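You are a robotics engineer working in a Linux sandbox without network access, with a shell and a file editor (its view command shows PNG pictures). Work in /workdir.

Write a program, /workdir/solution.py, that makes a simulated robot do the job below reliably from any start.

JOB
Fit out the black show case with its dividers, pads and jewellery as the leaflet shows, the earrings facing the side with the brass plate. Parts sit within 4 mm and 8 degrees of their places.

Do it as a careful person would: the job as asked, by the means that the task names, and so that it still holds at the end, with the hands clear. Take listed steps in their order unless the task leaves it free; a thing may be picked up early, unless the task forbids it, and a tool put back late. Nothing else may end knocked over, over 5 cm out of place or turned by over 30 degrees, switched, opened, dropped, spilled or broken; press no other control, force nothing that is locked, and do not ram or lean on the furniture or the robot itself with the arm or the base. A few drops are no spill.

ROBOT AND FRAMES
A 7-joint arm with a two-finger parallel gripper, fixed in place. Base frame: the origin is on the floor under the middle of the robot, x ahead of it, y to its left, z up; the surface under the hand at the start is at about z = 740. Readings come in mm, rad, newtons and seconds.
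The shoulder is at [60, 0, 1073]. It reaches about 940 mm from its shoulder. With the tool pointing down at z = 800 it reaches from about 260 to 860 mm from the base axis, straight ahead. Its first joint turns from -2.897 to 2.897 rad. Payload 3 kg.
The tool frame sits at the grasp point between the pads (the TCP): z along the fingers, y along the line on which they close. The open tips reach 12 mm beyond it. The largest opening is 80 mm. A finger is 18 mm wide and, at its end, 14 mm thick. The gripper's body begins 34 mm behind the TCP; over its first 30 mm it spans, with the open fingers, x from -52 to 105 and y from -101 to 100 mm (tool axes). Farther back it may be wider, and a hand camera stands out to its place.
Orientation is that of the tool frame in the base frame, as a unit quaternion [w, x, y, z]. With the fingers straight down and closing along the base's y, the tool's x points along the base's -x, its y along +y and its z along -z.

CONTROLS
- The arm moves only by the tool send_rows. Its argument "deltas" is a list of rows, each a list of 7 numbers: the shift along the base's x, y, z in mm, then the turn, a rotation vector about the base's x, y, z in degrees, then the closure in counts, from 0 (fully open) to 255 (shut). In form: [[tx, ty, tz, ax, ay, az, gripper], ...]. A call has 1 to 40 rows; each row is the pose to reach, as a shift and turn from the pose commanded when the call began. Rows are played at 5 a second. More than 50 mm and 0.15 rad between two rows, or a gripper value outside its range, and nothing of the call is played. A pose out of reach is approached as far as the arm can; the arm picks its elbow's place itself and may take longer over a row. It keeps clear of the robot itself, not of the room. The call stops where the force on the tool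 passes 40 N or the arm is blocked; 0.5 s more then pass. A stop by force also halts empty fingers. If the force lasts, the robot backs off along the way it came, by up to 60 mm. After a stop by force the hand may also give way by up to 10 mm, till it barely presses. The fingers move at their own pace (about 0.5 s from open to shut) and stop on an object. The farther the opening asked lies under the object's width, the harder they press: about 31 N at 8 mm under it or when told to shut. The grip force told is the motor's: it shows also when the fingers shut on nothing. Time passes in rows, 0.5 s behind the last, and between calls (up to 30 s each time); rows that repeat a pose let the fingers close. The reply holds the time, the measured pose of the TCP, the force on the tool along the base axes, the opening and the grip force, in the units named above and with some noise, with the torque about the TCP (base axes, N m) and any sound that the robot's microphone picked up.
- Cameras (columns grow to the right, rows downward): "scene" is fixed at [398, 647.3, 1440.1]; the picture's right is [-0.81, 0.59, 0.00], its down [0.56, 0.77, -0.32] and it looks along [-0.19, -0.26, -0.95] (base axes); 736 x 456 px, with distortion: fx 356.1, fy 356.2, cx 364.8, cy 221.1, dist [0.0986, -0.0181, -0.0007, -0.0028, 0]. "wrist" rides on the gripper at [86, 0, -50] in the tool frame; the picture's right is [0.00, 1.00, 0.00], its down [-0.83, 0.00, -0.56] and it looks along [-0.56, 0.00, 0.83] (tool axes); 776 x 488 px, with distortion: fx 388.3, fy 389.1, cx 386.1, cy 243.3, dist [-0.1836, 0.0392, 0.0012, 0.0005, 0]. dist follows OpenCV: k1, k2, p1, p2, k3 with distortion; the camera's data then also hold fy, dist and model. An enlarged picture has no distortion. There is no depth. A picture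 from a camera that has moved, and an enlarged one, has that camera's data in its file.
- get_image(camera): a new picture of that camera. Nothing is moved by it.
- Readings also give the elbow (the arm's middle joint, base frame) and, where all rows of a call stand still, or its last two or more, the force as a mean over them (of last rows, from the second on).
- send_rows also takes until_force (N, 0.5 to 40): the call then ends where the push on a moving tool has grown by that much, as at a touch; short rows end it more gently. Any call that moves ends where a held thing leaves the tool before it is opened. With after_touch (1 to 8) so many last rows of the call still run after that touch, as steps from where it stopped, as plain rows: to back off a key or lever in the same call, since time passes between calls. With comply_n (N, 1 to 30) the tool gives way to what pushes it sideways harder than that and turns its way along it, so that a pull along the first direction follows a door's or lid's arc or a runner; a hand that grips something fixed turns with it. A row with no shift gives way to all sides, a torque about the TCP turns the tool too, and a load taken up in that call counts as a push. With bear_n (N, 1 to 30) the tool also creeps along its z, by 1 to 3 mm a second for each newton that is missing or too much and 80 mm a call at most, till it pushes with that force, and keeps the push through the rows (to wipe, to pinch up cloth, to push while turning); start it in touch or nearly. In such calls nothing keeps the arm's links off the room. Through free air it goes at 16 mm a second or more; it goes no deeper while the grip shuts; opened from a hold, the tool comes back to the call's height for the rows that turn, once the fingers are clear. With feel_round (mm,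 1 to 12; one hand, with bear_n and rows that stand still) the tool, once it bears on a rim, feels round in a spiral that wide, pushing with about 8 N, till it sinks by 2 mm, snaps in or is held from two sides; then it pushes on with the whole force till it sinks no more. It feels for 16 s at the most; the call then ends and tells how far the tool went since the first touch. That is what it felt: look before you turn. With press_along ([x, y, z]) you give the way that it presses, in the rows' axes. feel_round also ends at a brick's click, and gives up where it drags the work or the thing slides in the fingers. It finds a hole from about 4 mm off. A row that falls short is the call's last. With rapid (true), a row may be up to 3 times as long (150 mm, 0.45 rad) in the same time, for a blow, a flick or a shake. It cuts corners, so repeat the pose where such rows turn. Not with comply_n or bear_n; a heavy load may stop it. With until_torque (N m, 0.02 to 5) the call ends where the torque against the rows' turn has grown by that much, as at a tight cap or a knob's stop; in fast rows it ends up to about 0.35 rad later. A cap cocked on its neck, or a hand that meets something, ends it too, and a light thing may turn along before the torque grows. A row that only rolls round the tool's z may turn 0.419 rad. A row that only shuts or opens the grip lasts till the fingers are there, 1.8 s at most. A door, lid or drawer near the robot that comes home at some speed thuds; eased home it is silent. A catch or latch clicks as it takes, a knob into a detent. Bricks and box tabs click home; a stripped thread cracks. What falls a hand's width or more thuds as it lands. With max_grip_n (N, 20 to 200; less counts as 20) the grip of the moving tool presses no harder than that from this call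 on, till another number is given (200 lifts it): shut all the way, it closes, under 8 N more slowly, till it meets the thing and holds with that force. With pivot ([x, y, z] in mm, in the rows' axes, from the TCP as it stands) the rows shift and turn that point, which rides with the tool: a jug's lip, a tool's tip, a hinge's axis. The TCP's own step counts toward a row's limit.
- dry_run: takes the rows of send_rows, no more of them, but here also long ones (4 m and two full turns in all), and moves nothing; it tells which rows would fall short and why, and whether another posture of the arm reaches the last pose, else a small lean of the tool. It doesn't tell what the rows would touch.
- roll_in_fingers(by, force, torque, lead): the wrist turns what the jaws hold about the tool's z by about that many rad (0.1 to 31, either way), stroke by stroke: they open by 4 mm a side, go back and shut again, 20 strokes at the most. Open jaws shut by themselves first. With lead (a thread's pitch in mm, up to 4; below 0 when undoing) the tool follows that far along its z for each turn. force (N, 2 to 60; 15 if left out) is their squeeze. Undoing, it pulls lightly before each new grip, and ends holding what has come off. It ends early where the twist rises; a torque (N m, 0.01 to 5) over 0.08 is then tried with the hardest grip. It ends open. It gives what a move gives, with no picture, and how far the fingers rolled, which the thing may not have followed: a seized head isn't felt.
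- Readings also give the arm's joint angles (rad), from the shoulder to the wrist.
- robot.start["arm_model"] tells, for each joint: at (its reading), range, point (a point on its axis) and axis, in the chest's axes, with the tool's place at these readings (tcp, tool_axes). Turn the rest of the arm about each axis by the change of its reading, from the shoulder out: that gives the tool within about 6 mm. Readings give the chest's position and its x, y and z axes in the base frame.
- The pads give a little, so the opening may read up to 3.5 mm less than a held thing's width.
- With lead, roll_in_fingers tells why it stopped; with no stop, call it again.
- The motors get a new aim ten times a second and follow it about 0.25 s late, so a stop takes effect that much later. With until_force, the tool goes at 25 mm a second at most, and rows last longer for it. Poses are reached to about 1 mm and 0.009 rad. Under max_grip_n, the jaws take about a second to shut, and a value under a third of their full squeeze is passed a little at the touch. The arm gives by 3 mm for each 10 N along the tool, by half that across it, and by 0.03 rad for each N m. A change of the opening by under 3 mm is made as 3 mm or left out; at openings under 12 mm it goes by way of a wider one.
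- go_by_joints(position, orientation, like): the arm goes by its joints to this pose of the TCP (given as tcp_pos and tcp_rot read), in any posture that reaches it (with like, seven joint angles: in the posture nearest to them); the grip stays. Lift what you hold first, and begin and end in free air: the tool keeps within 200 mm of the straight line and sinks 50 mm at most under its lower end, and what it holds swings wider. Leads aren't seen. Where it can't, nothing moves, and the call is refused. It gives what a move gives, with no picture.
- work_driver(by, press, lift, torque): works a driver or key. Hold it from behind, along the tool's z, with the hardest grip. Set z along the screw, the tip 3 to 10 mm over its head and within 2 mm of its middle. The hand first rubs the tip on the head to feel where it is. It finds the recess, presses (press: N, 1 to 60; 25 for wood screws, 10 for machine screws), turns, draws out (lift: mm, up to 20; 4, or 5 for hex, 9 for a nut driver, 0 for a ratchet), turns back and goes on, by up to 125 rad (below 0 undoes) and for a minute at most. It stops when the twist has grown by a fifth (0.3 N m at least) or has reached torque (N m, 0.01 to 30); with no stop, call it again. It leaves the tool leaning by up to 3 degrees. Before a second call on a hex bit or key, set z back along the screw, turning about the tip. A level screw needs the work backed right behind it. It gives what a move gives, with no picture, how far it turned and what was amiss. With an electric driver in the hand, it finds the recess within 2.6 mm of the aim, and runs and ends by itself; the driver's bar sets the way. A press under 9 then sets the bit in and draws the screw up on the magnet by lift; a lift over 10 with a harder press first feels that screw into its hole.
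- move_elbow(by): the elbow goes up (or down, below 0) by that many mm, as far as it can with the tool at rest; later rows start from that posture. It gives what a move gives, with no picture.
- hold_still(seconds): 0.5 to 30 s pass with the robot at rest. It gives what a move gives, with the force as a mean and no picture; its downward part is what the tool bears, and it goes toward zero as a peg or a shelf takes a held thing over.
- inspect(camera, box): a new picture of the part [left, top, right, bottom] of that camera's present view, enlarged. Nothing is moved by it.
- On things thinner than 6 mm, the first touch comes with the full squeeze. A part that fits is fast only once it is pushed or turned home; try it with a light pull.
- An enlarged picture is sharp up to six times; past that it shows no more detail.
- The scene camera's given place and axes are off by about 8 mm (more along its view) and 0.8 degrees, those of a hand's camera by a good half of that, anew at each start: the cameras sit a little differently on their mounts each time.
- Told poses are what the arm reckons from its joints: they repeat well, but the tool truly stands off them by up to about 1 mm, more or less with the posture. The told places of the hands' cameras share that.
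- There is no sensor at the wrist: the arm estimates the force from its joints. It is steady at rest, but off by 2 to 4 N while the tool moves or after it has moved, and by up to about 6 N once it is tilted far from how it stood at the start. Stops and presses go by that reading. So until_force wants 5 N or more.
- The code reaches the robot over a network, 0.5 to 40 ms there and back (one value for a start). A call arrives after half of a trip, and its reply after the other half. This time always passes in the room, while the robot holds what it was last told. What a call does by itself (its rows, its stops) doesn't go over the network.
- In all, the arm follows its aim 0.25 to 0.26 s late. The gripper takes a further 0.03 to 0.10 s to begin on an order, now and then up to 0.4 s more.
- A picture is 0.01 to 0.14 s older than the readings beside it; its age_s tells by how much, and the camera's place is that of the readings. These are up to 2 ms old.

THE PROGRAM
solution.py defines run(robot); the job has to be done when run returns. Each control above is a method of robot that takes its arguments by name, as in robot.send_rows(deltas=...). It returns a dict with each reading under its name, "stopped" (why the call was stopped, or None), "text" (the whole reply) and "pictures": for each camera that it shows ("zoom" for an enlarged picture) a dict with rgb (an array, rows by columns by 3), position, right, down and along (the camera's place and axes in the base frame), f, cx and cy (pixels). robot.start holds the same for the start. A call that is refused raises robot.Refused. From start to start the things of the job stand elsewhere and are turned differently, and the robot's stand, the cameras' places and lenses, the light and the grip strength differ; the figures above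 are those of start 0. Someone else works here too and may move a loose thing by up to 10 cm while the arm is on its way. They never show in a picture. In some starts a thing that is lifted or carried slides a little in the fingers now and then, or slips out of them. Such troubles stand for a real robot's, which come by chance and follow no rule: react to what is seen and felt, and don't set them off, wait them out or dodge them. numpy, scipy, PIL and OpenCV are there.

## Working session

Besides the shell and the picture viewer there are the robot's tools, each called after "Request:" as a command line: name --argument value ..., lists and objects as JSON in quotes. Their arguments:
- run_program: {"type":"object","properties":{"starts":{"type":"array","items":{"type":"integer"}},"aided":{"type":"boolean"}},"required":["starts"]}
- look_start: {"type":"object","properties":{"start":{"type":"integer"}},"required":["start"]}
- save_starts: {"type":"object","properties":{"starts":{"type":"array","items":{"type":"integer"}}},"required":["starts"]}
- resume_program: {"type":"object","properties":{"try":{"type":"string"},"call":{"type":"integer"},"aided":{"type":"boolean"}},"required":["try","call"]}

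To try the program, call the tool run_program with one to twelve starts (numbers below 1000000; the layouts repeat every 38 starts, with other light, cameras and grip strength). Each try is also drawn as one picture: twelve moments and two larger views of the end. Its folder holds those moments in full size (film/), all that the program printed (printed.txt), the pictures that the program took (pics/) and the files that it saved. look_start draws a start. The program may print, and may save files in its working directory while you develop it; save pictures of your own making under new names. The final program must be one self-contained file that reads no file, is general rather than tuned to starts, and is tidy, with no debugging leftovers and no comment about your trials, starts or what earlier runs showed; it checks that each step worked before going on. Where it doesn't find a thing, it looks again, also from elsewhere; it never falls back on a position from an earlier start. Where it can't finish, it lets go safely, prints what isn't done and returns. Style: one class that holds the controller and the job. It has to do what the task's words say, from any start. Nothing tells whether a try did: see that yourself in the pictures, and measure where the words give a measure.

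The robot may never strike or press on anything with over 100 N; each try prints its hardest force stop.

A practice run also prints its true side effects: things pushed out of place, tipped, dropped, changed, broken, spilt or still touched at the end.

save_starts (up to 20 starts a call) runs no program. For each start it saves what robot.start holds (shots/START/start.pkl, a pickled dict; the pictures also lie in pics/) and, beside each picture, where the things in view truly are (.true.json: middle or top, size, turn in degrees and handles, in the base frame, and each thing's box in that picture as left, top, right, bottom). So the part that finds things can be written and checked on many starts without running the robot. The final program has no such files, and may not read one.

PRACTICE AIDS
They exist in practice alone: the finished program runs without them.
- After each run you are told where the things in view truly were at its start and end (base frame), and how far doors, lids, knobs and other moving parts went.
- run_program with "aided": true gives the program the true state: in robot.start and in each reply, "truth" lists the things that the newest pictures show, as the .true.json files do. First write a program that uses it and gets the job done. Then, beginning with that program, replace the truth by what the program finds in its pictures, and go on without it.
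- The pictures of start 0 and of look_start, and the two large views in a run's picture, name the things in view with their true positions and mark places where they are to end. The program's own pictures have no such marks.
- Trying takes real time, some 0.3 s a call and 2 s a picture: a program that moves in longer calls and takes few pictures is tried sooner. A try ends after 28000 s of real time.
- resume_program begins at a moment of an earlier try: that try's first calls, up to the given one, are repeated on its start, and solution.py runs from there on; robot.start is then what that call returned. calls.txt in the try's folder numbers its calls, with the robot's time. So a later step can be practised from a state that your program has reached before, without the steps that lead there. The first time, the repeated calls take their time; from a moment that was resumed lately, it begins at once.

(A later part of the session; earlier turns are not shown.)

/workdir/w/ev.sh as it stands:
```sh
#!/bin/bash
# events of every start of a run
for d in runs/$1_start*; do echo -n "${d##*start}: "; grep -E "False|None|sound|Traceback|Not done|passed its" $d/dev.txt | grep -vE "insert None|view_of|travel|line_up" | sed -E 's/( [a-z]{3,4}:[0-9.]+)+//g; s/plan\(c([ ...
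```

Request:
run_program --starts '[1012,1013,1014,1015,1016,1017,1018,1019,1020,1021,1022,1023]'

```text
start 1012: the program ran to its end; ended at 754 s after 532 calls; force stops 0; side effects: none; picture: runs/044_start1012/film.png
truly, at the start (base frame, mm): black show case middle [555.0, -54.0, 764.0], turned -88.0 degrees; long divider middle [415.0, -58.0, 765.0], turned -88.0 degrees; short divider middle [380.0, -59.0, 765.0], turned -88.0 degrees; short divider middle [346.0, -60.0, 765.0], turned -88.0 degrees; cream slotted pad middle [585.0, 157.0, 758.0], turned -65.0 degrees; pink earring card middle [612.0, -417.0, 785.0], turned -88.0 degrees; cream slotted pad middle [597.0, 277.0, 758.0], turned -8.0 degrees; black earring card middle [607.0, -247.0, 785.0], turned -88.0 degrees; cream slotted pad middle [484.0, 144.0, 758.0], turned -88.0 degrees; teal earring card middle [610.0, -332.0, 785.0], turned -88.0 degrees; blue finger pad middle [413.0, 330.0, 770.0], turned 150.0 degrees; gold band ring middle [428.0, 206.0, 753.0], turned -6.0 degrees; narrow gold bangle middle [311.0, 146.0, 754.0], turned -93.0 degrees; blue finger pad middle [496.0, -256.0, 770.0], turned -88.0 degrees; silver band ring middle [333.0, -372.0, 753.0], turned 89.0 degrees; narrow silver bangle middle [339.0, -297.0, 755.0], turned 169.0 degrees
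truly, at the end (base frame, mm): black show case middle [555.0, -54.0, 764.0], turned -88.0 degrees; long divider middle [555.0, -54.0, 766.0], turned -88.0 degrees; short divider middle [556.0, -94.0, 766.0], turned -178.0 degrees; short divider middle [554.0, -14.0, 766.0], turned 2.0 degrees; cream slotted pad middle [596.0, -53.0, 764.0], turned -88.0 degrees; pink earring card middle [589.0, 27.0, 794.0], turned -88.0 degrees; cream slotted pad middle [598.0, -133.0, 764.0], turned -88.0 degrees; black earring card middle [592.0, -53.0, 794.0], turned -88.0 degrees; cream slotted pad middle [593.0, 28.0, 764.0], turned -88.0 degrees; teal earring card middle [595.0, -134.0, 794.0], turned -88.0 degrees; blue finger pad middle [513.0, 25.0, 776.0], turned 92.0 degrees; gold band ring middle [514.0, 25.0, 764.0], turned -21.0 degrees; narrow gold bangle middle [516.0, -55.0, 778.0], turned -78.0 degrees; blue finger pad middle [518.0, -135.0, 776.0], turned -88.0 degrees; silver band ring middle [518.0, -135.0, 764.0], turned 104.0 degrees; narrow silver bangle middle [516.0, -54.0, 766.0], turned -161.0 degrees
seated 16 real 1023

start 1013: the program ran to its end; ended at 761 s after 559 calls; force stops 0; side effects: none; picture: runs/044_start1013/film.png
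truly, at the start (base frame, mm): black show case middle [506.0, 361.0, 764.0], turned -46.0 degrees; long divider middle [406.0, 263.0, 765.0], turned -46.0 degrees; short divider middle [381.0, 239.0, 765.0], turned -46.0 degrees; short divider middle [356.0, 214.0, 765.0], turned -46.0 degrees; cream slotted pad middle [399.0, 536.0, 758.0], turned -46.0 degrees; pink earring card middle [794.0, 132.0, 785.0], turned -46.0 degrees; cream slotted pad middle [408.0, 725.0, 749.0], turned 45.0 degrees; black earring card middle [675.0, 253.0, 785.0], turned -46.0 degrees; cream slotted pad middle [320.0, 459.0, 758.0], turned -46.0 degrees; teal earring card middle [735.0, 192.0, 785.0], turned -46.0 degrees; blue finger pad middle [283.0, 636.0, 770.0], turned -8.0 degrees; gold band ring middle [170.0, 558.0, 753.0], turned 157.0 degrees; narrow gold bangle middle [178.0, 422.0, 755.0], turned 99.0 degrees; blue finger pad middle [583.0, 148.0, 770.0], turned 178.0 degrees; silver band ring middle [458.0, 82.0, 753.0], turned -104.0 degrees; narrow silver bangle middle [511.0, 11.0, 754.0], turned 68.0 degrees
truly, at the end (base frame, mm): black show case middle [506.0, 361.0, 764.0], turned -46.0 degrees; long divider middle [507.0, 361.0, 766.0], turned -46.0 degrees; short divider middle [535.0, 333.0, 766.0], turned -136.0 degrees; short divider middle [479.0, 390.0, 766.0], turned -136.0 degrees; cream slotted pad middle [535.0, 389.0, 764.0], turned -46.0 degrees; pink earring card middle [477.0, 445.0, 794.0], turned -46.0 degrees; cream slotted pad middle [592.0, 332.0, 764.0], turned -46.0 degrees; black earring card middle [532.0, 387.0, 794.0], turned -46.0 degrees; cream slotted pad middle [479.0, 447.0, 764.0], turned -46.0 degrees; teal earring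 card middle [589.0, 329.0, 794.0], turned -46.0 degrees; blue finger pad middle [534.0, 275.0, 776.0], turned -46.0 degrees; gold band ring middle [421.0, 391.0, 764.0], turned 142.0 degrees; narrow gold bangle middle [478.0, 333.0, 778.0], turned 84.0 degrees; blue finger pad middle [422.0, 391.0, 776.0], turned -136.0 degrees; silver band ring middle [534.0, 276.0, 764.0], turned -103.0 degrees; narrow silver bangle middle [478.0, 333.0, 766.0], turned 82.0 degrees
seated 16 real 1050

start 1014: the program ran to its end; ended at 844 s after 623 calls; force stops 0; side effects: none; picture: runs/044_start1014/film.png
truly, at the start (base frame, mm): black show case middle [494.0, 385.0, 764.0], turned -46.0 degrees; long divider middle [392.0, 288.0, 765.0], turned -46.0 degrees; short divider middle [367.0, 264.0, 765.0], turned -46.0 degrees; short divider middle [342.0, 240.0, 765.0], turned -46.0 degrees; cream slotted pad middle [388.0, 560.0, 758.0], turned -46.0 degrees; pink earring card middle [778.0, 152.0, 785.0], turned -46.0 degrees; cream slotted pad middle [352.0, 667.0, 758.0], turned 41.0 degrees; black earring card middle [661.0, 275.0, 785.0], turned -46.0 degrees; cream slotted pad middle [295.0, 506.0, 758.0], turned -179.0 degrees; teal earring card middle [720.0, 214.0, 785.0], turned -46.0 degrees; blue finger pad middle [127.0, 542.0, 770.0], turned 159.0 degrees; gold band ring middle [203.0, 584.0, 753.0], turned -69.0 degrees; narrow gold bangle middle [202.0, 335.0, 753.0], turned -149.0 degrees; blue finger pad middle [550.0, 154.0, 770.0], turned -42.0 degrees; silver band ring middle [422.0, 109.0, 750.0], turned -39.0 degrees; narrow silver bangle middle [505.0, 15.0, 752.0], turned 57.0 degrees
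truly, at the end (base frame, mm): black show case middle [494.0, 385.0, 764.0], turned -46.0 degrees; long divider middle [494.0, 385.0, 766.0], turned -46.0 degrees; short divider middle [522.0, 356.0, 766.0], turned -136.0 degrees; short divider middle [466.0, 414.0, 766.0], turned -136.0 degrees; cream slotted pad middle [523.0, 412.0, 764.0], turned -46.0 degrees; pink earring card middle [465.0, 468.0, 794.0], turned -46.0 degrees; cream slotted pad middle [579.0, 354.0, 764.0], turned -46.0 degrees; black earring card middle [520.0, 410.0, 794.0], turned -46.0 degrees; cream slotted pad middle [468.0, 470.0, 764.0], turned 134.0 degrees; teal earring card middle [576.0, 352.0, 794.0], turned -46.0 degrees; blue finger pad middle [521.0, 299.0, 776.0], turned 134.0 degrees; gold band ring middle [410.0, 415.0, 764.0], turned -85.0 degrees; narrow gold bangle middle [466.0, 357.0, 778.0], turned -149.0 degrees; blue finger pad middle [410.0, 415.0, 776.0], turned -46.0 degrees; silver band ring middle [520.0, 299.0, 764.0], turned -83.0 degrees; narrow silver bangle middle [465.0, 356.0, 766.0], turned 72.0 degrees
seated 16 real 1162

start 1015: the program ran to its end; ended at 851 s after 613 calls; force stops 0; side effects: none; picture: runs/044_start1015/film.png
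truly, at the start (base frame, mm): black show case middle [485.0, 379.0, 764.0], turned -46.0 degrees; long divider middle [383.0, 282.0, 765.0], turned -46.0 degrees; short divider middle [358.0, 258.0, 765.0], turned -46.0 degrees; short divider middle [333.0, 234.0, 765.0], turned -46.0 degrees; cream slotted pad middle [379.0, 555.0, 758.0], turned -46.0 degrees; pink earring card middle [770.0, 146.0, 785.0], turned -46.0 degrees; cream slotted pad middle [327.0, 666.0, 758.0], turned 124.0 degrees; black earring card middle [652.0, 269.0, 785.0], turned -46.0 degrees; cream slotted pad middle [276.0, 474.0, 758.0], turned 63.0 degrees; teal earring card middle [711.0, 208.0, 785.0], turned -46.0 degrees; blue finger pad middle [186.0, 612.0, 770.0], turned 19.0 degrees; gold band ring middle [154.0, 516.0, 753.0], turned -161.0 degrees; narrow gold bangle middle [175.0, 407.0, 755.0], turned 162.0 degrees; blue finger pad middle [576.0, 189.0, 770.0], turned -46.0 degrees; silver band ring middle [613.0, 49.0, 753.0], turned -173.0 degrees; narrow silver bangle middle [455.0, 99.0, 755.0], turned -72.0 degrees
truly, at the end (base frame, mm): black show case middle [484.0, 382.0, 764.0], turned -46.0 degrees; long divider middle [484.0, 382.0, 766.0], turned -46.0 degrees; short divider middle [512.0, 354.0, 766.0], turned -136.0 degrees; short divider middle [456.0, 410.0, 766.0], turned -136.0 degrees; cream slotted pad middle [513.0, 410.0, 764.0], turned -46.0 degrees; pink earring card middle [455.0, 465.0, 794.0], turned -46.0 degrees; cream slotted pad middle [569.0, 352.0, 764.0], turned -46.0 degrees; black earring card middle [510.0, 407.0, 794.0], turned -46.0 degrees; cream slotted pad middle [457.0, 468.0, 764.0], turned 134.0 degrees; teal earring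 card middle [567.0, 349.0, 794.0], turned -46.0 degrees; blue finger pad middle [512.0, 297.0, 776.0], turned -46.0 degrees; gold band ring middle [400.0, 412.0, 764.0], turned -176.0 degrees; narrow gold bangle middle [456.0, 354.0, 778.0], turned 148.0 degrees; blue finger pad middle [400.0, 412.0, 776.0], turned -46.0 degrees; silver band ring middle [511.0, 297.0, 764.0], turned -172.0 degrees; narrow silver bangle middle [455.0, 356.0, 766.0], turned -56.0 degrees
seated 16 real 1190

start 1016: the program ran to its end; ended at 741 s after 542 calls; force stops 1, the hardest at 40 N; side effects: none; picture: runs/044_start1016/film.png
truly, at the start (base frame, mm): black show case middle [503.0, 352.0, 764.0], turned -45.0 degrees; long divider middle [405.0, 252.0, 765.0], turned -45.0 degrees; short divider middle [380.0, 228.0, 765.0], turned -45.0 degrees; short divider middle [355.0, 203.0, 765.0], turned -45.0 degrees; cream slotted pad middle [370.0, 511.0, 758.0], turned -54.0 degrees; pink earring card middle [794.0, 126.0, 785.0], turned -45.0 degrees; cream slotted pad middle [316.0, 602.0, 758.0], turned -45.0 degrees; black earring card middle [674.0, 246.0, 785.0], turned -45.0 degrees; cream slotted pad middle [281.0, 423.0, 758.0], turned -150.0 degrees; teal earring card middle [734.0, 186.0, 785.0], turned -45.0 degrees; blue finger pad middle [168.0, 556.0, 770.0], turned -155.0 degrees; gold band ring middle [262.0, 291.0, 753.0], turned 151.0 degrees; narrow gold bangle middle [152.0, 410.0, 755.0], turned 37.0 degrees; blue finger pad middle [591.0, 126.0, 770.0], turned 16.0 degrees; silver band ring middle [479.0, 134.0, 753.0], turned 67.0 degrees; narrow silver bangle middle [696.0, 90.0, 755.0], turned 150.0 degrees
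truly, at the end (base frame, mm): black show case middle [503.0, 352.0, 764.0], turned -45.0 degrees; long divider middle [503.0, 352.0, 766.0], turned -45.0 degrees; short divider middle [532.0, 324.0, 766.0], turned -135.0 degrees; short divider middle [475.0, 380.0, 766.0], turned -135.0 degrees; cream slotted pad middle [532.0, 381.0, 764.0], turned -45.0 degrees; pink earring card middle [472.0, 434.0, 794.0], turned -45.0 degrees; cream slotted pad middle [589.0, 324.0, 764.0], turned 135.0 degrees; black earring card middle [529.0, 378.0, 794.0], turned -45.0 degrees; cream slotted pad middle [474.0, 437.0, 764.0], turned -45.0 degrees; teal earring card middle [586.0, 321.0, 794.0], turned -45.0 degrees; blue finger pad middle [531.0, 267.0, 776.0], turned 135.0 degrees; gold band ring middle [419.0, 381.0, 764.0], turned 150.0 degrees; narrow gold bangle middle [475.0, 324.0, 778.0], turned 22.0 degrees; blue finger pad middle [419.0, 380.0, 776.0], turned 45.0 degrees; silver band ring middle [532.0, 267.0, 764.0], turned 67.0 degrees; narrow silver bangle middle [475.0, 323.0, 766.0], turned 165.0 degrees
seated 16 real 1018

start 1017: the program ran to its end; ended at 812 s after 579 calls; force stops 0; side effects: none; picture: runs/044_start1017/film.png
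truly, at the start (base frame, mm): black show case middle [544.0, 461.0, 764.0], turned -44.0 degrees; long divider middle [446.0, 360.0, 765.0], turned -44.0 degrees; short divider middle [422.0, 335.0, 765.0], turned -44.0 degrees; short divider middle [398.0, 310.0, 765.0], turned -44.0 degrees; cream slotted pad middle [436.0, 623.0, 758.0], turned -127.0 degrees; pink earring card middle [838.0, 241.0, 785.0], turned -44.0 degrees; cream slotted pad middle [383.0, 741.0, 758.0], turned -135.0 degrees; black earring card middle [716.0, 359.0, 785.0], turned -44.0 degrees; cream slotted pad middle [248.0, 495.0, 758.0], turned 55.0 degrees; teal earring card middle [777.0, 300.0, 785.0], turned -44.0 degrees; blue finger pad middle [229.0, 665.0, 770.0], turned -110.0 degrees; gold band ring middle [167.0, 620.0, 753.0], turned -147.0 degrees; narrow gold bangle middle [155.0, 539.0, 755.0], turned -116.0 degrees; blue finger pad middle [776.0, 107.0, 770.0], turned 72.0 degrees; silver band ring middle [641.0, 71.0, 753.0], turned 147.0 degrees; narrow silver bangle middle [527.0, 195.0, 755.0], turned 51.0 degrees
truly, at the end (base frame, mm): black show case middle [544.0, 461.0, 764.0], turned -44.0 degrees; long divider middle [544.0, 461.0, 766.0], turned -44.0 degrees; short divider middle [572.0, 434.0, 766.0], turned -134.0 degrees; short divider middle [515.0, 489.0, 766.0], turned -134.0 degrees; cream slotted pad middle [570.0, 490.0, 764.0], turned -44.0 degrees; pink earring card middle [511.0, 543.0, 794.0], turned -44.0 degrees; cream slotted pad middle [629.0, 435.0, 764.0], turned 136.0 degrees; black earring card middle [568.0, 488.0, 794.0], turned -44.0 degrees; cream slotted pad middle [513.0, 546.0, 764.0], turned 136.0 degrees; teal earring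 card middle [627.0, 432.0, 794.0], turned -44.0 degrees; blue finger pad middle [458.0, 489.0, 776.0], turned -134.0 degrees; gold band ring middle [458.0, 489.0, 764.0], turned -162.0 degrees; narrow gold bangle middle [516.0, 433.0, 778.0], turned -131.0 degrees; blue finger pad middle [574.0, 377.0, 776.0], turned 46.0 degrees; silver band ring middle [573.0, 377.0, 764.0], turned 148.0 degrees; narrow silver bangle middle [516.0, 432.0, 766.0], turned 51.0 degrees
seated 16 real 1079

start 1018: the program ran to its end; ended at 769 s after 556 calls; force stops 0; side effects: none; picture: runs/044_start1018/film.png
truly, at the start (base frame, mm): black show case middle [476.0, 315.0, 764.0], turned -46.0 degrees; long divider middle [375.0, 219.0, 765.0], turned -46.0 degrees; short divider middle [349.0, 195.0, 765.0], turned -46.0 degrees; short divider middle [324.0, 171.0, 765.0], turned -46.0 degrees; cream slotted pad middle [371.0, 491.0, 758.0], turned -46.0 degrees; pink earring card middle [761.0, 82.0, 785.0], turned -46.0 degrees; cream slotted pad middle [378.0, 629.0, 754.0], turned 19.0 degrees; black earring card middle [644.0, 206.0, 785.0], turned -46.0 degrees; cream slotted pad middle [291.0, 415.0, 758.0], turned -46.0 degrees; teal earring card middle [702.0, 144.0, 785.0], turned -46.0 degrees; blue finger pad middle [162.0, 519.0, 770.0], turned -104.0 degrees; gold band ring middle [232.0, 358.0, 753.0], turned 7.0 degrees; narrow gold bangle middle [74.0, 392.0, 754.0], turned 137.0 degrees; blue finger pad middle [602.0, 133.0, 770.0], turned 103.0 degrees; silver band ring middle [530.0, -68.0, 753.0], turned -157.0 degrees; narrow silver bangle middle [469.0, -14.0, 755.0], turned 96.0 degrees
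truly, at the end (base frame, mm): black show case middle [476.0, 315.0, 764.0], turned -46.0 degrees; long divider middle [476.0, 316.0, 766.0], turned -46.0 degrees; short divider middle [503.0, 287.0, 766.0], turned -136.0 degrees; short divider middle [448.0, 345.0, 766.0], turned -136.0 degrees; cream slotted pad middle [504.0, 343.0, 764.0], turned -47.0 degrees; pink earring card middle [448.0, 398.0, 794.0], turned -46.0 degrees; cream slotted pad middle [560.0, 286.0, 764.0], turned -47.0 degrees; black earring card middle [502.0, 341.0, 794.0], turned -47.0 degrees; cream slotted pad middle [450.0, 401.0, 764.0], turned -46.0 degrees; teal earring card middle [557.0, 283.0, 794.0], turned -47.0 degrees; blue finger pad middle [392.0, 347.0, 776.0], turned -136.0 degrees; gold band ring middle [392.0, 347.0, 764.0], turned -6.0 degrees; narrow gold bangle middle [447.0, 288.0, 778.0], turned 138.0 degrees; blue finger pad middle [503.0, 230.0, 776.0], turned 133.0 degrees; silver band ring middle [503.0, 229.0, 764.0], turned -149.0 degrees; narrow silver bangle middle [447.0, 289.0, 766.0], turned 112.0 degrees
seated 16 real 1072

start 1019: the program ran to its end; ended at 918 s after 604 calls; force stops 0; side effects: none; picture: runs/044_start1019/film.png
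truly, at the start (base frame, mm): black show case middle [423.0, 414.0, 764.0], turned -46.0 degrees; long divider middle [322.0, 317.0, 765.0], turned -46.0 degrees; short divider middle [297.0, 292.0, 765.0], turned -46.0 degrees; short divider middle [272.0, 268.0, 765.0], turned -46.0 degrees; cream slotted pad middle [317.0, 589.0, 758.0], turned -46.0 degrees; pink earring card middle [709.0, 182.0, 785.0], turned -46.0 degrees; cream slotted pad middle [280.0, 701.0, 758.0], turned -6.0 degrees; black earring card middle [591.0, 305.0, 785.0], turned -46.0 degrees; cream slotted pad middle [238.0, 513.0, 758.0], turned -46.0 degrees; teal earring card middle [650.0, 243.0, 785.0], turned -46.0 degrees; blue finger pad middle [91.0, 589.0, 770.0], turned 64.0 degrees; gold band ring middle [49.0, 466.0, 753.0], turned 22.0 degrees; narrow gold bangle middle [144.0, 473.0, 755.0], turned 150.0 degrees; blue finger pad middle [555.0, 201.0, 770.0], turned -83.0 degrees; silver band ring middle [674.0, 135.0, 753.0], turned 1.0 degrees; narrow silver bangle middle [458.0, 148.0, 755.0], turned -20.0 degrees
truly, at the end (base frame, mm): black show case middle [422.0, 414.0, 764.0], turned -46.0 degrees; long divider middle [422.0, 414.0, 766.0], turned -46.0 degrees; short divider middle [450.0, 385.0, 766.0], turned -136.0 degrees; short divider middle [395.0, 443.0, 766.0], turned -136.0 degrees; cream slotted pad middle [451.0, 442.0, 764.0], turned -46.0 degrees; pink earring card middle [393.0, 497.0, 794.0], turned -46.0 degrees; cream slotted pad middle [507.0, 384.0, 764.0], turned 134.0 degrees; black earring card middle [449.0, 439.0, 794.0], turned -46.0 degrees; cream slotted pad middle [395.0, 500.0, 764.0], turned -46.0 degrees; teal earring card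 middle [504.0, 382.0, 794.0], turned -46.0 degrees; blue finger pad middle [449.0, 329.0, 776.0], turned 44.0 degrees; gold band ring middle [338.0, 446.0, 764.0], turned 47.0 degrees; narrow gold bangle middle [394.0, 386.0, 778.0], turned 120.0 degrees; blue finger pad middle [338.0, 445.0, 776.0], turned -46.0 degrees; silver band ring middle [450.0, 329.0, 764.0], turned -10.0 degrees; narrow silver bangle middle [393.0, 386.0, 766.0], turned -5.0 degrees
seated 16 real 1259

start 1020: the program ran to its end; ended at 808 s after 579 calls; force stops 0; side effects: none; picture: runs/044_start1020/film.png
truly, at the start (base frame, mm): black show case middle [656.0, 364.0, 764.0], turned -45.0 degrees; long divider middle [556.0, 265.0, 765.0], turned -45.0 degrees; short divider middle [531.0, 240.0, 765.0], turned -45.0 degrees; short divider middle [507.0, 216.0, 765.0], turned -45.0 degrees; cream slotted pad middle [547.0, 537.0, 758.0], turned -45.0 degrees; pink earring card middle [945.0, 136.0, 785.0], turned -45.0 degrees; cream slotted pad middle [499.0, 648.0, 758.0], turned 148.0 degrees; black earring card middle [826.0, 257.0, 785.0], turned -45.0 degrees; cream slotted pad middle [273.0, 451.0, 758.0], turned -129.0 degrees; teal earring card middle [885.0, 197.0, 785.0], turned -45.0 degrees; blue finger pad middle [391.0, 538.0, 770.0], turned -45.0 degrees; gold band ring middle [360.0, 621.0, 753.0], turned 89.0 degrees; narrow gold bangle middle [392.0, 293.0, 755.0], turned -172.0 degrees; blue finger pad middle [750.0, 176.0, 770.0], turned -45.0 degrees; silver band ring middle [580.0, 121.0, 753.0], turned -123.0 degrees; narrow silver bangle middle [610.0, 55.0, 752.0], turned 141.0 degrees
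truly, at the end (base frame, mm): black show case middle [656.0, 364.0, 764.0], turned -45.0 degrees; long divider middle [656.0, 364.0, 766.0], turned -45.0 degrees; short divider middle [684.0, 335.0, 766.0], turned -135.0 degrees; short divider middle [628.0, 392.0, 766.0], turned -135.0 degrees; cream slotted pad middle [684.0, 392.0, 764.0], turned -45.0 degrees; pink earring card middle [625.0, 446.0, 794.0], turned -45.0 degrees; cream slotted pad middle [741.0, 335.0, 764.0], turned -45.0 degrees; black earring card middle [682.0, 390.0, 794.0], turned -45.0 degrees; cream slotted pad middle [628.0, 449.0, 764.0], turned -45.0 degrees; teal earring card middle [739.0, 333.0, 794.0], turned -45.0 degrees; blue finger pad middle [571.0, 393.0, 776.0], turned -45.0 degrees; gold band ring middle [572.0, 393.0, 764.0], turned 74.0 degrees; narrow gold bangle middle [627.0, 335.0, 778.0], turned -171.0 degrees; blue finger pad middle [684.0, 279.0, 776.0], turned -45.0 degrees; silver band ring middle [685.0, 280.0, 764.0], turned -123.0 degrees; narrow silver bangle middle [627.0, 336.0, 766.0], turned 156.0 degrees
seated 16 real 1097

start 1021: the program ran to its end; ended at 779 s after 571 calls; force stops 0; side effects: none; picture: runs/044_start1021/film.png
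truly, at the start (base frame, mm): black show case middle [528.0, 396.0, 764.0], turned -45.0 degrees; long divider middle [430.0, 297.0, 765.0], turned -45.0 degrees; short divider middle [405.0, 272.0, 765.0], turned -45.0 degrees; short divider middle [380.0, 248.0, 765.0], turned -45.0 degrees; cream slotted pad middle [436.0, 579.0, 758.0], turned 53.0 degrees; pink earring card middle [819.0, 171.0, 785.0], turned -45.0 degrees; cream slotted pad middle [387.0, 696.0, 757.0], turned 48.0 degrees; black earring card middle [699.0, 291.0, 785.0], turned -45.0 degrees; cream slotted pad middle [341.0, 492.0, 758.0], turned -45.0 degrees; teal earring card middle [759.0, 231.0, 785.0], turned -45.0 degrees; blue finger pad middle [250.0, 399.0, 770.0], turned -37.0 degrees; gold band ring middle [165.0, 464.0, 753.0], turned -133.0 degrees; narrow gold bangle middle [249.0, 692.0, 755.0], turned -57.0 degrees; blue finger pad middle [624.0, 209.0, 770.0], turned -45.0 degrees; silver band ring middle [651.0, 22.0, 753.0], turned -46.0 degrees; narrow silver bangle middle [547.0, 154.0, 755.0], turned 27.0 degrees
truly, at the end (base frame, mm): black show case middle [528.0, 396.0, 764.0], turned -45.0 degrees; long divider middle [528.0, 397.0, 766.0], turned -45.0 degrees; short divider middle [557.0, 368.0, 766.0], turned -135.0 degrees; short divider middle [500.0, 425.0, 766.0], turned -135.0 degrees; cream slotted pad middle [557.0, 425.0, 764.0], turned 135.0 degrees; pink earring card middle [497.0, 478.0, 794.0], turned -45.0 degrees; cream slotted pad middle [614.0, 368.0, 764.0], turned -45.0 degrees; black earring card middle [555.0, 422.0, 794.0], turned -45.0 degrees; cream slotted pad middle [499.0, 481.0, 764.0], turned -45.0 degrees; teal earring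 card middle [611.0, 366.0, 794.0], turned -45.0 degrees; blue finger pad middle [444.0, 425.0, 776.0], turned -45.0 degrees; gold band ring middle [444.0, 425.0, 764.0], turned -149.0 degrees; narrow gold bangle middle [500.0, 368.0, 778.0], turned -72.0 degrees; blue finger pad middle [557.0, 312.0, 776.0], turned -45.0 degrees; silver band ring middle [557.0, 312.0, 764.0], turned -31.0 degrees; narrow silver bangle middle [500.0, 368.0, 766.0], turned 42.0 degrees
seated 16 real 1088

start 1022: the program ran to its end; ended at 708 s after 511 calls; force stops 0; side effects: none; picture: runs/044_start1022/film.png
truly, at the start (base frame, mm): black show case middle [550.0, 317.0, 764.0], turned -42.0 degrees; long divider middle [456.0, 214.0, 765.0], turned -42.0 degrees; short divider middle [432.0, 188.0, 765.0], turned -42.0 degrees; short divider middle [409.0, 162.0, 765.0], turned -42.0 degrees; cream slotted pad middle [449.0, 509.0, 758.0], turned 14.0 degrees; pink earring card middle [851.0, 106.0, 785.0], turned -42.0 degrees; cream slotted pad middle [369.0, 603.0, 758.0], turned 97.0 degrees; black earring card middle [725.0, 220.0, 785.0], turned -42.0 degrees; cream slotted pad middle [358.0, 404.0, 758.0], turned -42.0 degrees; teal earring card middle [788.0, 163.0, 785.0], turned -42.0 degrees; blue finger pad middle [294.0, 481.0, 770.0], turned -12.0 degrees; gold band ring middle [192.0, 449.0, 753.0], turned 131.0 degrees; narrow gold bangle middle [271.0, 314.0, 755.0], turned 180.0 degrees; blue finger pad middle [648.0, 100.0, 770.0], turned -13.0 degrees; silver band ring middle [637.0, -63.0, 753.0], turned 118.0 degrees; narrow silver bangle middle [557.0, -10.0, 754.0], turned 138.0 degrees
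truly, at the end (base frame, mm): black show case middle [550.0, 317.0, 764.0], turned -42.0 degrees; long divider middle [550.0, 317.0, 766.0], turned -42.0 degrees; short divider middle [579.0, 291.0, 766.0], turned -132.0 degrees; short divider middle [520.0, 345.0, 766.0], turned -132.0 degrees; cream slotted pad middle [576.0, 347.0, 764.0], turned 138.0 degrees; pink earring card middle [516.0, 400.0, 794.0], turned -42.0 degrees; cream slotted pad middle [636.0, 294.0, 764.0], turned -42.0 degrees; black earring card middle [574.0, 344.0, 794.0], turned -42.0 degrees; cream slotted pad middle [518.0, 401.0, 764.0], turned -42.0 degrees; teal earring card middle [634.0, 291.0, 794.0], turned -42.0 degrees; blue finger pad middle [464.0, 342.0, 776.0], turned -42.0 degrees; gold band ring middle [465.0, 342.0, 764.0], turned 115.0 degrees; narrow gold bangle middle [522.0, 287.0, 778.0], turned 165.0 degrees; blue finger pad middle [582.0, 234.0, 776.0], turned -42.0 degrees; silver band ring middle [583.0, 235.0, 764.0], turned 133.0 degrees; narrow silver bangle middle [523.0, 288.0, 766.0], turned 153.0 degrees
seated 16 real 967

start 1023: the program ran to its end; ended at 804 s after 585 calls; force stops 0; side effects: none; picture: runs/044_start1023/film.png
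truly, at the start (base frame, mm): black show case middle [522.0, 334.0, 764.0], turned -46.0 degrees; long divider middle [422.0, 235.0, 765.0], turned -46.0 degrees; short divider middle [397.0, 211.0, 765.0], turned -46.0 degrees; short divider middle [372.0, 186.0, 765.0], turned -46.0 degrees; cream slotted pad middle [436.0, 532.0, 758.0], turned -4.0 degrees; pink earring card middle [810.0, 105.0, 785.0], turned -46.0 degrees; cream slotted pad middle [353.0, 619.0, 758.0], turned 174.0 degrees; black earring card middle [691.0, 227.0, 785.0], turned -46.0 degrees; cream slotted pad middle [285.0, 389.0, 758.0], turned -141.0 degrees; teal earring card middle [751.0, 166.0, 785.0], turned -46.0 degrees; blue finger pad middle [258.0, 509.0, 770.0], turned -46.0 degrees; gold band ring middle [151.0, 506.0, 753.0], turned -53.0 degrees; narrow gold bangle middle [254.0, 286.0, 755.0], turned -140.0 degrees; blue finger pad middle [654.0, 169.0, 770.0], turned -50.0 degrees; silver band ring middle [662.0, -33.0, 753.0], turned 8.0 degrees; narrow silver bangle middle [584.0, 55.0, 755.0], turned -44.0 degrees
truly, at the end (base frame, mm): black show case middle [522.0, 334.0, 764.0], turned -46.0 degrees; long divider middle [522.0, 334.0, 766.0], turned -46.0 degrees; short divider middle [550.0, 305.0, 766.0], turned -136.0 degrees; short divider middle [494.0, 362.0, 766.0], turned -136.0 degrees; cream slotted pad middle [550.0, 362.0, 764.0], turned -46.0 degrees; pink earring card middle [492.0, 417.0, 794.0], turned -45.0 degrees; cream slotted pad middle [607.0, 304.0, 764.0], turned 134.0 degrees; black earring card middle [549.0, 360.0, 794.0], turned -46.0 degrees; cream slotted pad middle [494.0, 419.0, 764.0], turned -45.0 degrees; teal earring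 card middle [603.0, 303.0, 794.0], turned -46.0 degrees; blue finger pad middle [436.0, 363.0, 776.0], turned -45.0 degrees; gold band ring middle [436.0, 364.0, 764.0], turned -68.0 degrees; narrow gold bangle middle [493.0, 306.0, 778.0], turned -140.0 degrees; blue finger pad middle [549.0, 249.0, 776.0], turned -45.0 degrees; silver band ring middle [549.0, 249.0, 764.0], turned 23.0 degrees; narrow silver bangle middle [493.0, 306.0, 766.0], turned -29.0 degrees
seated 16 real 1088
```

```bash
cd /workdir; bash w/ev.sh 044
```

```text
1012:  take cream -> False open 31.6 v36| refit cream 4 -> False v37|
1013: 
1014: 
1015:  put_in red/red -> False v69|
1016:  ! call 349 stopped in row 9: the force on th|
1017:  take blue -> False open 27.4 v48| refit blue 4 -> False v49|
1018:  take silver ring -> False open 33.9 v79| refit silver ring 4 -> False v80|
1019:  refit gold ring 7 -> False v71| refit silver ring 4 -> False v90|
1020:  take red -> False open 59.8 v49| refit red 4 -> False v50|
1021: 
1022: 
1023:  take cream -> False open 32.4 v30| refit cream 4 -> False v31|
```

```bash
cd /workdir; ls; grep -B12 -A6 "call 349" runs/044_start1016/dev.txt | cut -c1-260
```

```text
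pics
runs
shots
solution.py
src
start0
w
   take silver bangle plan(c0.1 lean 0/0 yaw 45/60 open 69 drop14) -> True bang:0.73 open 57.4 v73
      held 0.703 0.699 P(-0.0 0.2 -0.1 y-0.00 t0.2) P(-0.1 0.2 -0.1 y-0.00 t0.2)
      pad 0.786 [0.09 0.12 0.27]
      miss [  0.12   0.28 -32.24   0.15   0.24 -32.11]
      held 0.816 0.816 P(-0.1 0.2 -0.1 y-0.00 t0.2) P(-0.1 0.2 -0.1 y-0.00 t0.2)
      pad 0.904 [ 0.03  0.09 -0.3 ]
      miss [-0.06 -0.17 -0.37 -0.06 -0.17 -0.28]
      insert None 14.5
   put_in bangle/silver plan(c0.1 lean 0/0 yaw 45/60 open 69 drop14) -> True case:0.89 case:0.89 bang:0.82 bang:0.82 case:0.89 case:0.89  v75
      seat [-0.29  0.5  -0.03] 1.01 0.767
   check_seat silver bangle bangle/silver -> True case:0.92 case:0.92 bang:0.77 bang:0.77  v76
== step 10 ring/gold call 339 t 484 real 740
   ! call 349 stopped in row 9: the force on the tool passed its limit at 40 N (the readings are from after the stop); the commanded pose is now the measured one F [0.7, -1.4, 2.0] open 34.2 at [261.8, 290.8, 762.0] 
   take gold ring plan(c0.3 lean 0/0 yaw 75/75 open 34 drop2) -> True ring:0.91 open 21.0 v78
      held 0.946 0.948 P(0.7 0.2 -1.2 y0.00 t0.5) P(0.9 0.2 -1.3 y-0.00 t0.6)
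      pad 0.718 [-0.05  0.42 -0.22]
      miss [  0.01  -0.79 -33.32   0.02  -0.8  -33.33]
      held 0.95 0.951 P(0.6 0.2 -1.1 y0.00 t0.4) P(0.7 0.2 -1.2 y-0.00 t0.5)
      pad 0.904 [-0.12  0.34 -0.07]
```

```bash
cd /workdir; cat w/build.py; wc -l src/*.py; cat w/main.py; diff -r src /tmp/src_044 && echo same
```

```text
import sys,glob,pickle,base64,argparse
a=argparse.ArgumentParser(); a.add_argument('--resume',nargs=2); a.add_argument('--loud',default='examine plan take line_up insert check_seat'); a.add_argument('--main',default='w/main.py'); a.add_argument('--final',action='store_true'); a.add_argument('-v',type=int,default=1); a.add_argument('--nokeep',action='store_true')
a=a.parse_args()
src=''.join(open(f).read() for f in sorted(glob.glob('/workdir/src/*.py')))
if a.final:
    import re
    src=re.sub(r'^ *self\.dev\(.*\n','',src,flags=re.M).replace('def fit_out(self, first=0)','def fit_out(self)').replace('STEPS[first:]','STEPS')
else:
    res=None
    if a.resume:
        L=pickle.load(open(f'/workdir/runs/{a.resume[0]}/log.pkl','rb')); r=a.resume[1].split(':'); i=int(r[0]); n,st=L['steps'][i] if len(r)==1 else (L['views'][int(r[1])]['call'],L['views'][int(r[1])]['state'])
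        res=(n,i,base64.b64encode(pickle.dumps(st)).decode(),base64.b64encode(pickle.dumps(L['start'])).decode()); print('resume',a.resume[0],'call',n)
    src+=f'\nRESUME={res!r}\nLOUD={a.loud!r}\nVERBOSE={a.v}\nKEEP={not a.nokeep}\n'+open('/workdir/w/dev.py').read()+open('/workdir/'+a.main).read()
compile(src,'solution.py','exec'); open('/workdir/solution.py','w').write(src)
   502 src/a_geometry.py
   260 src/b_vision.py
   219 src/c_arm.py
   415 src/d_find.py
   627 src/e_job.py
  2023 total
def main(s,first):
    if first is None: s.do_job()
    else: s.fit_out(first); s.retreat()
same
```

```bash
cd /workdir; sed -n '/^349/,+1p' runs/044_start1016/calls.txt | cut -c1-600; grep -n "^34[5-9]\|^35[0-2]" runs/044_start1016/calls.txt | cut -c1-400; ls runs/044_start1016; cat src/c_arm.py
```

```text
349 497.0 s send_rows
350 498.0 s send_rows
345:345 491.1 s send_rows
346:346 493.1 s send_rows
347:347 494.1 s hold_still
348:348 494.1 s get_image
349:349 497.0 s send_rows
350:350 498.0 s send_rows
351:351 499.5 s send_rows
352:352 502.1 s send_rows
calls.txt
dev.txt
film
film.png
log.pkl
pics
printed.txt
solution.py


# ---------------------------------------------------------------- the controller and the job

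def thing(form, colour=None):
    """Something on the table; seat is its pose in the case's axes once it has been put in.

    A thing that has gone astray may lie anyhow; last is the point where it was last known to be.
    """
    name = form.kind if colour in (None, form.kind) else f"{colour} {form.kind}"
    return SimpleNamespace(name=name, form=form, colour=colour, pose=None, seat=None, astray=False, last=None)


def suits(part, step):
    return part.form is step.form and part.colour == step.colour


class ShowCaseFitter:
    """Moves the arm, keeps track of the things on the table and does the job."""

    def __init__(self, robot):
        self.robot = robot
        self.grip = 0
        self.note(robot.start)
        self.aim = self.tool
        picture = robot.start["pictures"]["wrist"]
        self.told_mount = inverse(self.tool) @ pose_of(picture["position"], self.camera_axes(picture))
        self.mount, self.gain = self.told_mount, np.ones(3, np.float32)
        model = robot.start["arm_model"]
        self.shoulder = np.add(robot.start["chest position"], model["point"][1])
        low, high = model["range"][6]
        self.yaw_range = (-high + 0.1, -low - 0.1)

        self.table_z, self.middle = TABLE_Z, None
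        self.facing = heading(self.tool[:3, 3] - self.shoulder)
        self.case, self.board, self.leaflet = thing(CASE), thing(BOARD, "cloth"), thing(LEAFLET)
        self.divider_holder, self.card_holder = thing(DIVIDER_HOLDER, "wood"), thing(CARD_HOLDER, "wood")
        self.parts = [thing(step.form, step.colour) for step in STEPS]
        self.things = [self.case, self.board, self.leaflet, self.divider_holder, self.card_holder, *self.parts]
        self.held = self.hold = self.gripped = None
        self.holder_home, self.blocked = None, []

    # ------------------------------------------------------------ readings

    def note(self, reply):
        w, x, y, z = reply["tcp_rot"]
        self.tool = pose_of(reply["tcp_pos"], Rotation.from_quat([x, y, z, w]).as_matrix())
        self.opening, self.stopped = reply["grip_width"], reply["stopped"]
        self.elbow, self.joints = np.array(reply["elbow"]), reply["joint angles"]

    @staticmethod
    def camera_axes(picture):
        axes = np.array([picture["right"], picture["down"], picture["along"]]).T
        return Rotation.from_matrix(axes).as_matrix()

    def look(self):
        """A picture of the hand camera, with the arm at rest."""
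        self.note(self.robot.hold_still(seconds=0.5))
        picture = self.robot.get_image(camera="wrist")["pictures"]["wrist"]
        # The camera's axes are told more finely than the tool's.
        self.tool = pose_of(self.tool[:3, 3], self.camera_axes(picture) @ self.told_mount[:3, :3].T)
        if np.linalg.norm((self.tool - self.aim)[:3, 3]) > 2.5:
            self.aim = self.tool
        image = picture["rgb"].astype(np.float32) / 255 * self.gain
        return SimpleNamespace(
            image=image, field=edge_field(image, 0.8), tool=self.tool, camera=self.tool @ self.mount,
            focal=np.array([picture["f"], picture.get("fy", picture["f"])]),
            centre=np.array([picture["cx"], picture["cy"]]), dist=picture.get("dist", np.zeros(5)), places={},
            fingers=[placed(box(*corners), self.tool, 1.2) for corners in finger_boxes(self.opening)])

    # ------------------------------------------------------------ reach and clearance

    def lean_and_yaw(self, pose):
        """Splits the tool's turn; the yaw is unwrapped the way the last joint can go."""
        lean = swing(-UP, pose[:3, 2])
        middle = heading(pose[:3, 3] - self.shoulder) + np.mean(self.yaw_range)
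        yaw = heading((turn(-lean) @ pose[:3, :3] @ TOOL_DOWN)[:, 0])
        return lean, middle + wrapped(yaw - middle)

    def arm_shape(self, pose):
        """The distance from the shoulder to the wrist, and the angle of the sixth joint."""
        arm = pose[:3, 3] - 207 * pose[:3, 2] - self.shoulder
        along = arm @ pose[:3, 2]
        across = np.linalg.norm(arm - along * pose[:3, 2]) - 88
        stretch = np.hypot(across, along)
        forearm = np.arccos(np.clip((392.8 ** 2 + stretch ** 2 - 326.6 ** 2) / (2 * 392.8 * stretch), -1, 1))
        return stretch, np.arctan2(across, along) - forearm - 0.2115

    def in_reach(self, pose):
        yaw = self.lean_and_yaw(pose)[1] - heading(pose[:3, 3] - self.shoulder)
        stretch, bend = self.arm_shape(pose)
        return 214 < stretch < 710 and bend > -0.45 and self.yaw_range[0] < yaw < self.yaw_range[1]

    def reaches(self, *poses):
        """Asks the arm whether it can go through these poses."""
        path = [pose for start, end in zip((self.aim, *poses), poses)
                for pose in self.between(start, end, 300, 0.8)]
        try:
            return "fall short" not in self.robot.dry_run(deltas=self.rows(path))["text"]
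        except self.robot.Refused:
            return False

    def solids(self, without=(), grow=0.0):
        """What is known to stand in the room, less these things and the one in the hand."""
        return [placed(solid, item.pose, grow) for item in self.things
                if item.pose is not None and not any(item is other for other in (self.held, *without))
                for solid in item.form.solids]

    def room(self, poses, points, without=()):
        """How far points that ride with the tool stay clear of everything at these poses."""
        points = np.vstack([carry(pose, points) for pose in poses])
        # Little is known of the room beyond the ends of the board, so the hand keeps out of it.
        beyond = 0 if self.board.pose is None else np.abs(carry(inverse(self.board.pose), points)[:, 0]).max()
        return min(gap(points, self.solids(without)), points[:, 2].min() - self.table_z, BOARD.half[0] + 140 - beyond)

    def hand_points(self):
        load = [carry(self.hold, self.held.form.edges[:, :3])] if self.held else []
        return np.vstack([HAND_BODY, finger_points(self.opening)[::3], *load])

    # ------------------------------------------------------------ motion

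    def between(self, start, end, step=45.0, angle=0.14):
        """Poses along a straight line, as far apart as two rows may be."""
        (lean0, yaw0), (lean1, yaw1) = self.lean_and_yaw(start), self.lean_and_yaw(end)
        shift = end[:3, 3] - start[:3, 3]
        count = np.ceil(max(np.linalg.norm(shift) / step, 1,
                            (np.linalg.norm(lean1 - lean0) + abs(yaw1 - yaw0)) / angle))
        return [pose_of(start[:3, 3] + k * shift,
                        turn(lean0 + k * (lean1 - lean0)) @ tool_axes(yaw0 + k * (yaw1 - yaw0)))
                for k in np.arange(1, count + 1) / count]

    def rows(self, poses):
        return [[*map(float, pose[:3, 3] - self.aim[:3, 3]),
                 *map(float, turn_vector(pose[:3, :3] @ self.aim[:3, :3].T) / DEG), self.grip]
                for pose in poses]

    def follow(self, poses, **options):
        """Plays the poses as rows and tells whether the arm got to the last one."""
        for first in range(0, len(poses), 40):
            part = poses[first:first + 40]
            reply = self.robot.send_rows(deltas=self.rows(part), **options)
            self.note(reply)
            self.aim = self.tool if self.stopped else part[-1]
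            if self.stopped or "out of reach" in reply["text"]:
                return False
        return True

    def move(self, pose, step=45.0, **options):
        return self.follow(self.between(self.aim, pose, step), **options)

    def rise(self, height, step=10.0, **options):
        return self.move(shifted(self.aim, UP * height), step, **options)

    def open_to(self, opening, shift=0.0):
        grip = int(np.clip(round(255 * (1 - opening / 80)), 0, 255))
        if grip != self.grip:
            self.grip = grip
            self.follow([shifted(self.aim, shift)])

    def ahead(self, distance, height, axes):
        """A pose above the table, in front of the shoulder."""
        return pose_of(self.shoulder * (1, 1, 0) + turn(UP * self.facing) @ (distance, 0, self.table_z + height), axes)

    def retreat(self):
        """Takes the hand high above the near side of the table, and the arm into its plain posture."""
        rest = self.ahead(380, 300, tool_axes(self.facing))
        self.rise(max(0.0, self.table_z + 160 - self.aim[2, 3]), 20)
        self.move(pose_of(rest[:3, 3], self.aim[:3, :3]))
        x, y, z, w = Rotation.from_matrix(rest[:3, :3]).as_quat().tolist()
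        with suppress(self.robot.Refused):
            self.note(self.robot.go_by_joints(position=rest[:3, 3].tolist(), orientation=[w, x, y, z],
                                              like=[float(self.facing), -0.4, 0, 2.6, 0, 0.9, 0]))
            self.aim = self.tool if self.stopped else rest
            self.dev("retreat", self.tool, rest, self.joints)

    def travel(self, pose):
        """Goes up, across and down to a pose, as low as the things on the way allow."""
        points, step = self.hand_points(), 35.0 if self.held else 45.0

        def raised(corner, height):
            return shifted(corner, UP * max(0.0, self.table_z + height - carry(corner, points)[:, 2].min()))

        for hubs, height in product(((), (self.aim, pose)), range(64, 200, 22)):
            corners = [raised(corner, height) for corner in
                       (self.aim, *[self.ahead(480, 120, end[:3, :3]) for end in hubs], pose)]
            across = [p for start, end in zip(corners, corners[1:]) for p in self.between(start, end, step)]
            needed = min(14, self.room(corners[:1], points) - 1, self.room(corners[-1:], points) - 1)
            if all(map(self.in_reach, across)) and self.room(across, points) > max(needed, 4):
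                return self.follow(self.between(self.aim, corners[0], 20) + across
                                   + self.between(corners[-1], pose, 20))
        return False

    def lift_elbow(self):
        """Brings the elbow back up when it has wandered to a side."""
        aside = unit(np.cross(UP, self.tool[:3, 3] - 207 * self.tool[:3, 2] - self.shoulder))
        if abs(aside @ (self.elbow - self.shoulder)) > 70:
            self.dev("elbow", aside @ (self.elbow - self.shoulder))
            self.note(self.robot.move_elbow(by=300))
            self.dev("elbow", aside @ (self.elbow - self.shoulder), self.tool, self.aim)

    def camera_pose(self, target, distance, yaw, slant):
        """The tool's pose that has the camera look at a point, slant off the vertical."""
        axes = tool_axes(yaw, slant - np.arccos(self.mount[2, 2]))
        return pose_of(target - axes @ carry(self.mount, (0, -0.08 * distance, distance)), axes)

    def view_of(self, target, distance, yaws, slants=(30, 38, 46, 54, 62, 20, 10), without=()):
        """A picture of a point from the first of these sides that the hand can get to."""
        if abs(self.joints[2]) > 0.8 and not self.held:
            # The upper arm has twisted round, which would soon bring the first joint to its limit.
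            self.retreat()
        for yaw, slant in product(yaws, slants):
            pose = self.camera_pose(np.array(target), distance, yaw, slant * DEG)
            eye = carry(pose, self.mount[:3, 3])
            if (self.in_reach(pose) and self.room([pose], self.hand_points()) > 14
                    and not hidden(eye, np.array([target]) + 8 * UP, self.solids(without, -1))[0]
                    and self.reaches(pose) and self.travel(pose)):
                self.lift_elbow()
                return self.look()
        return None
```

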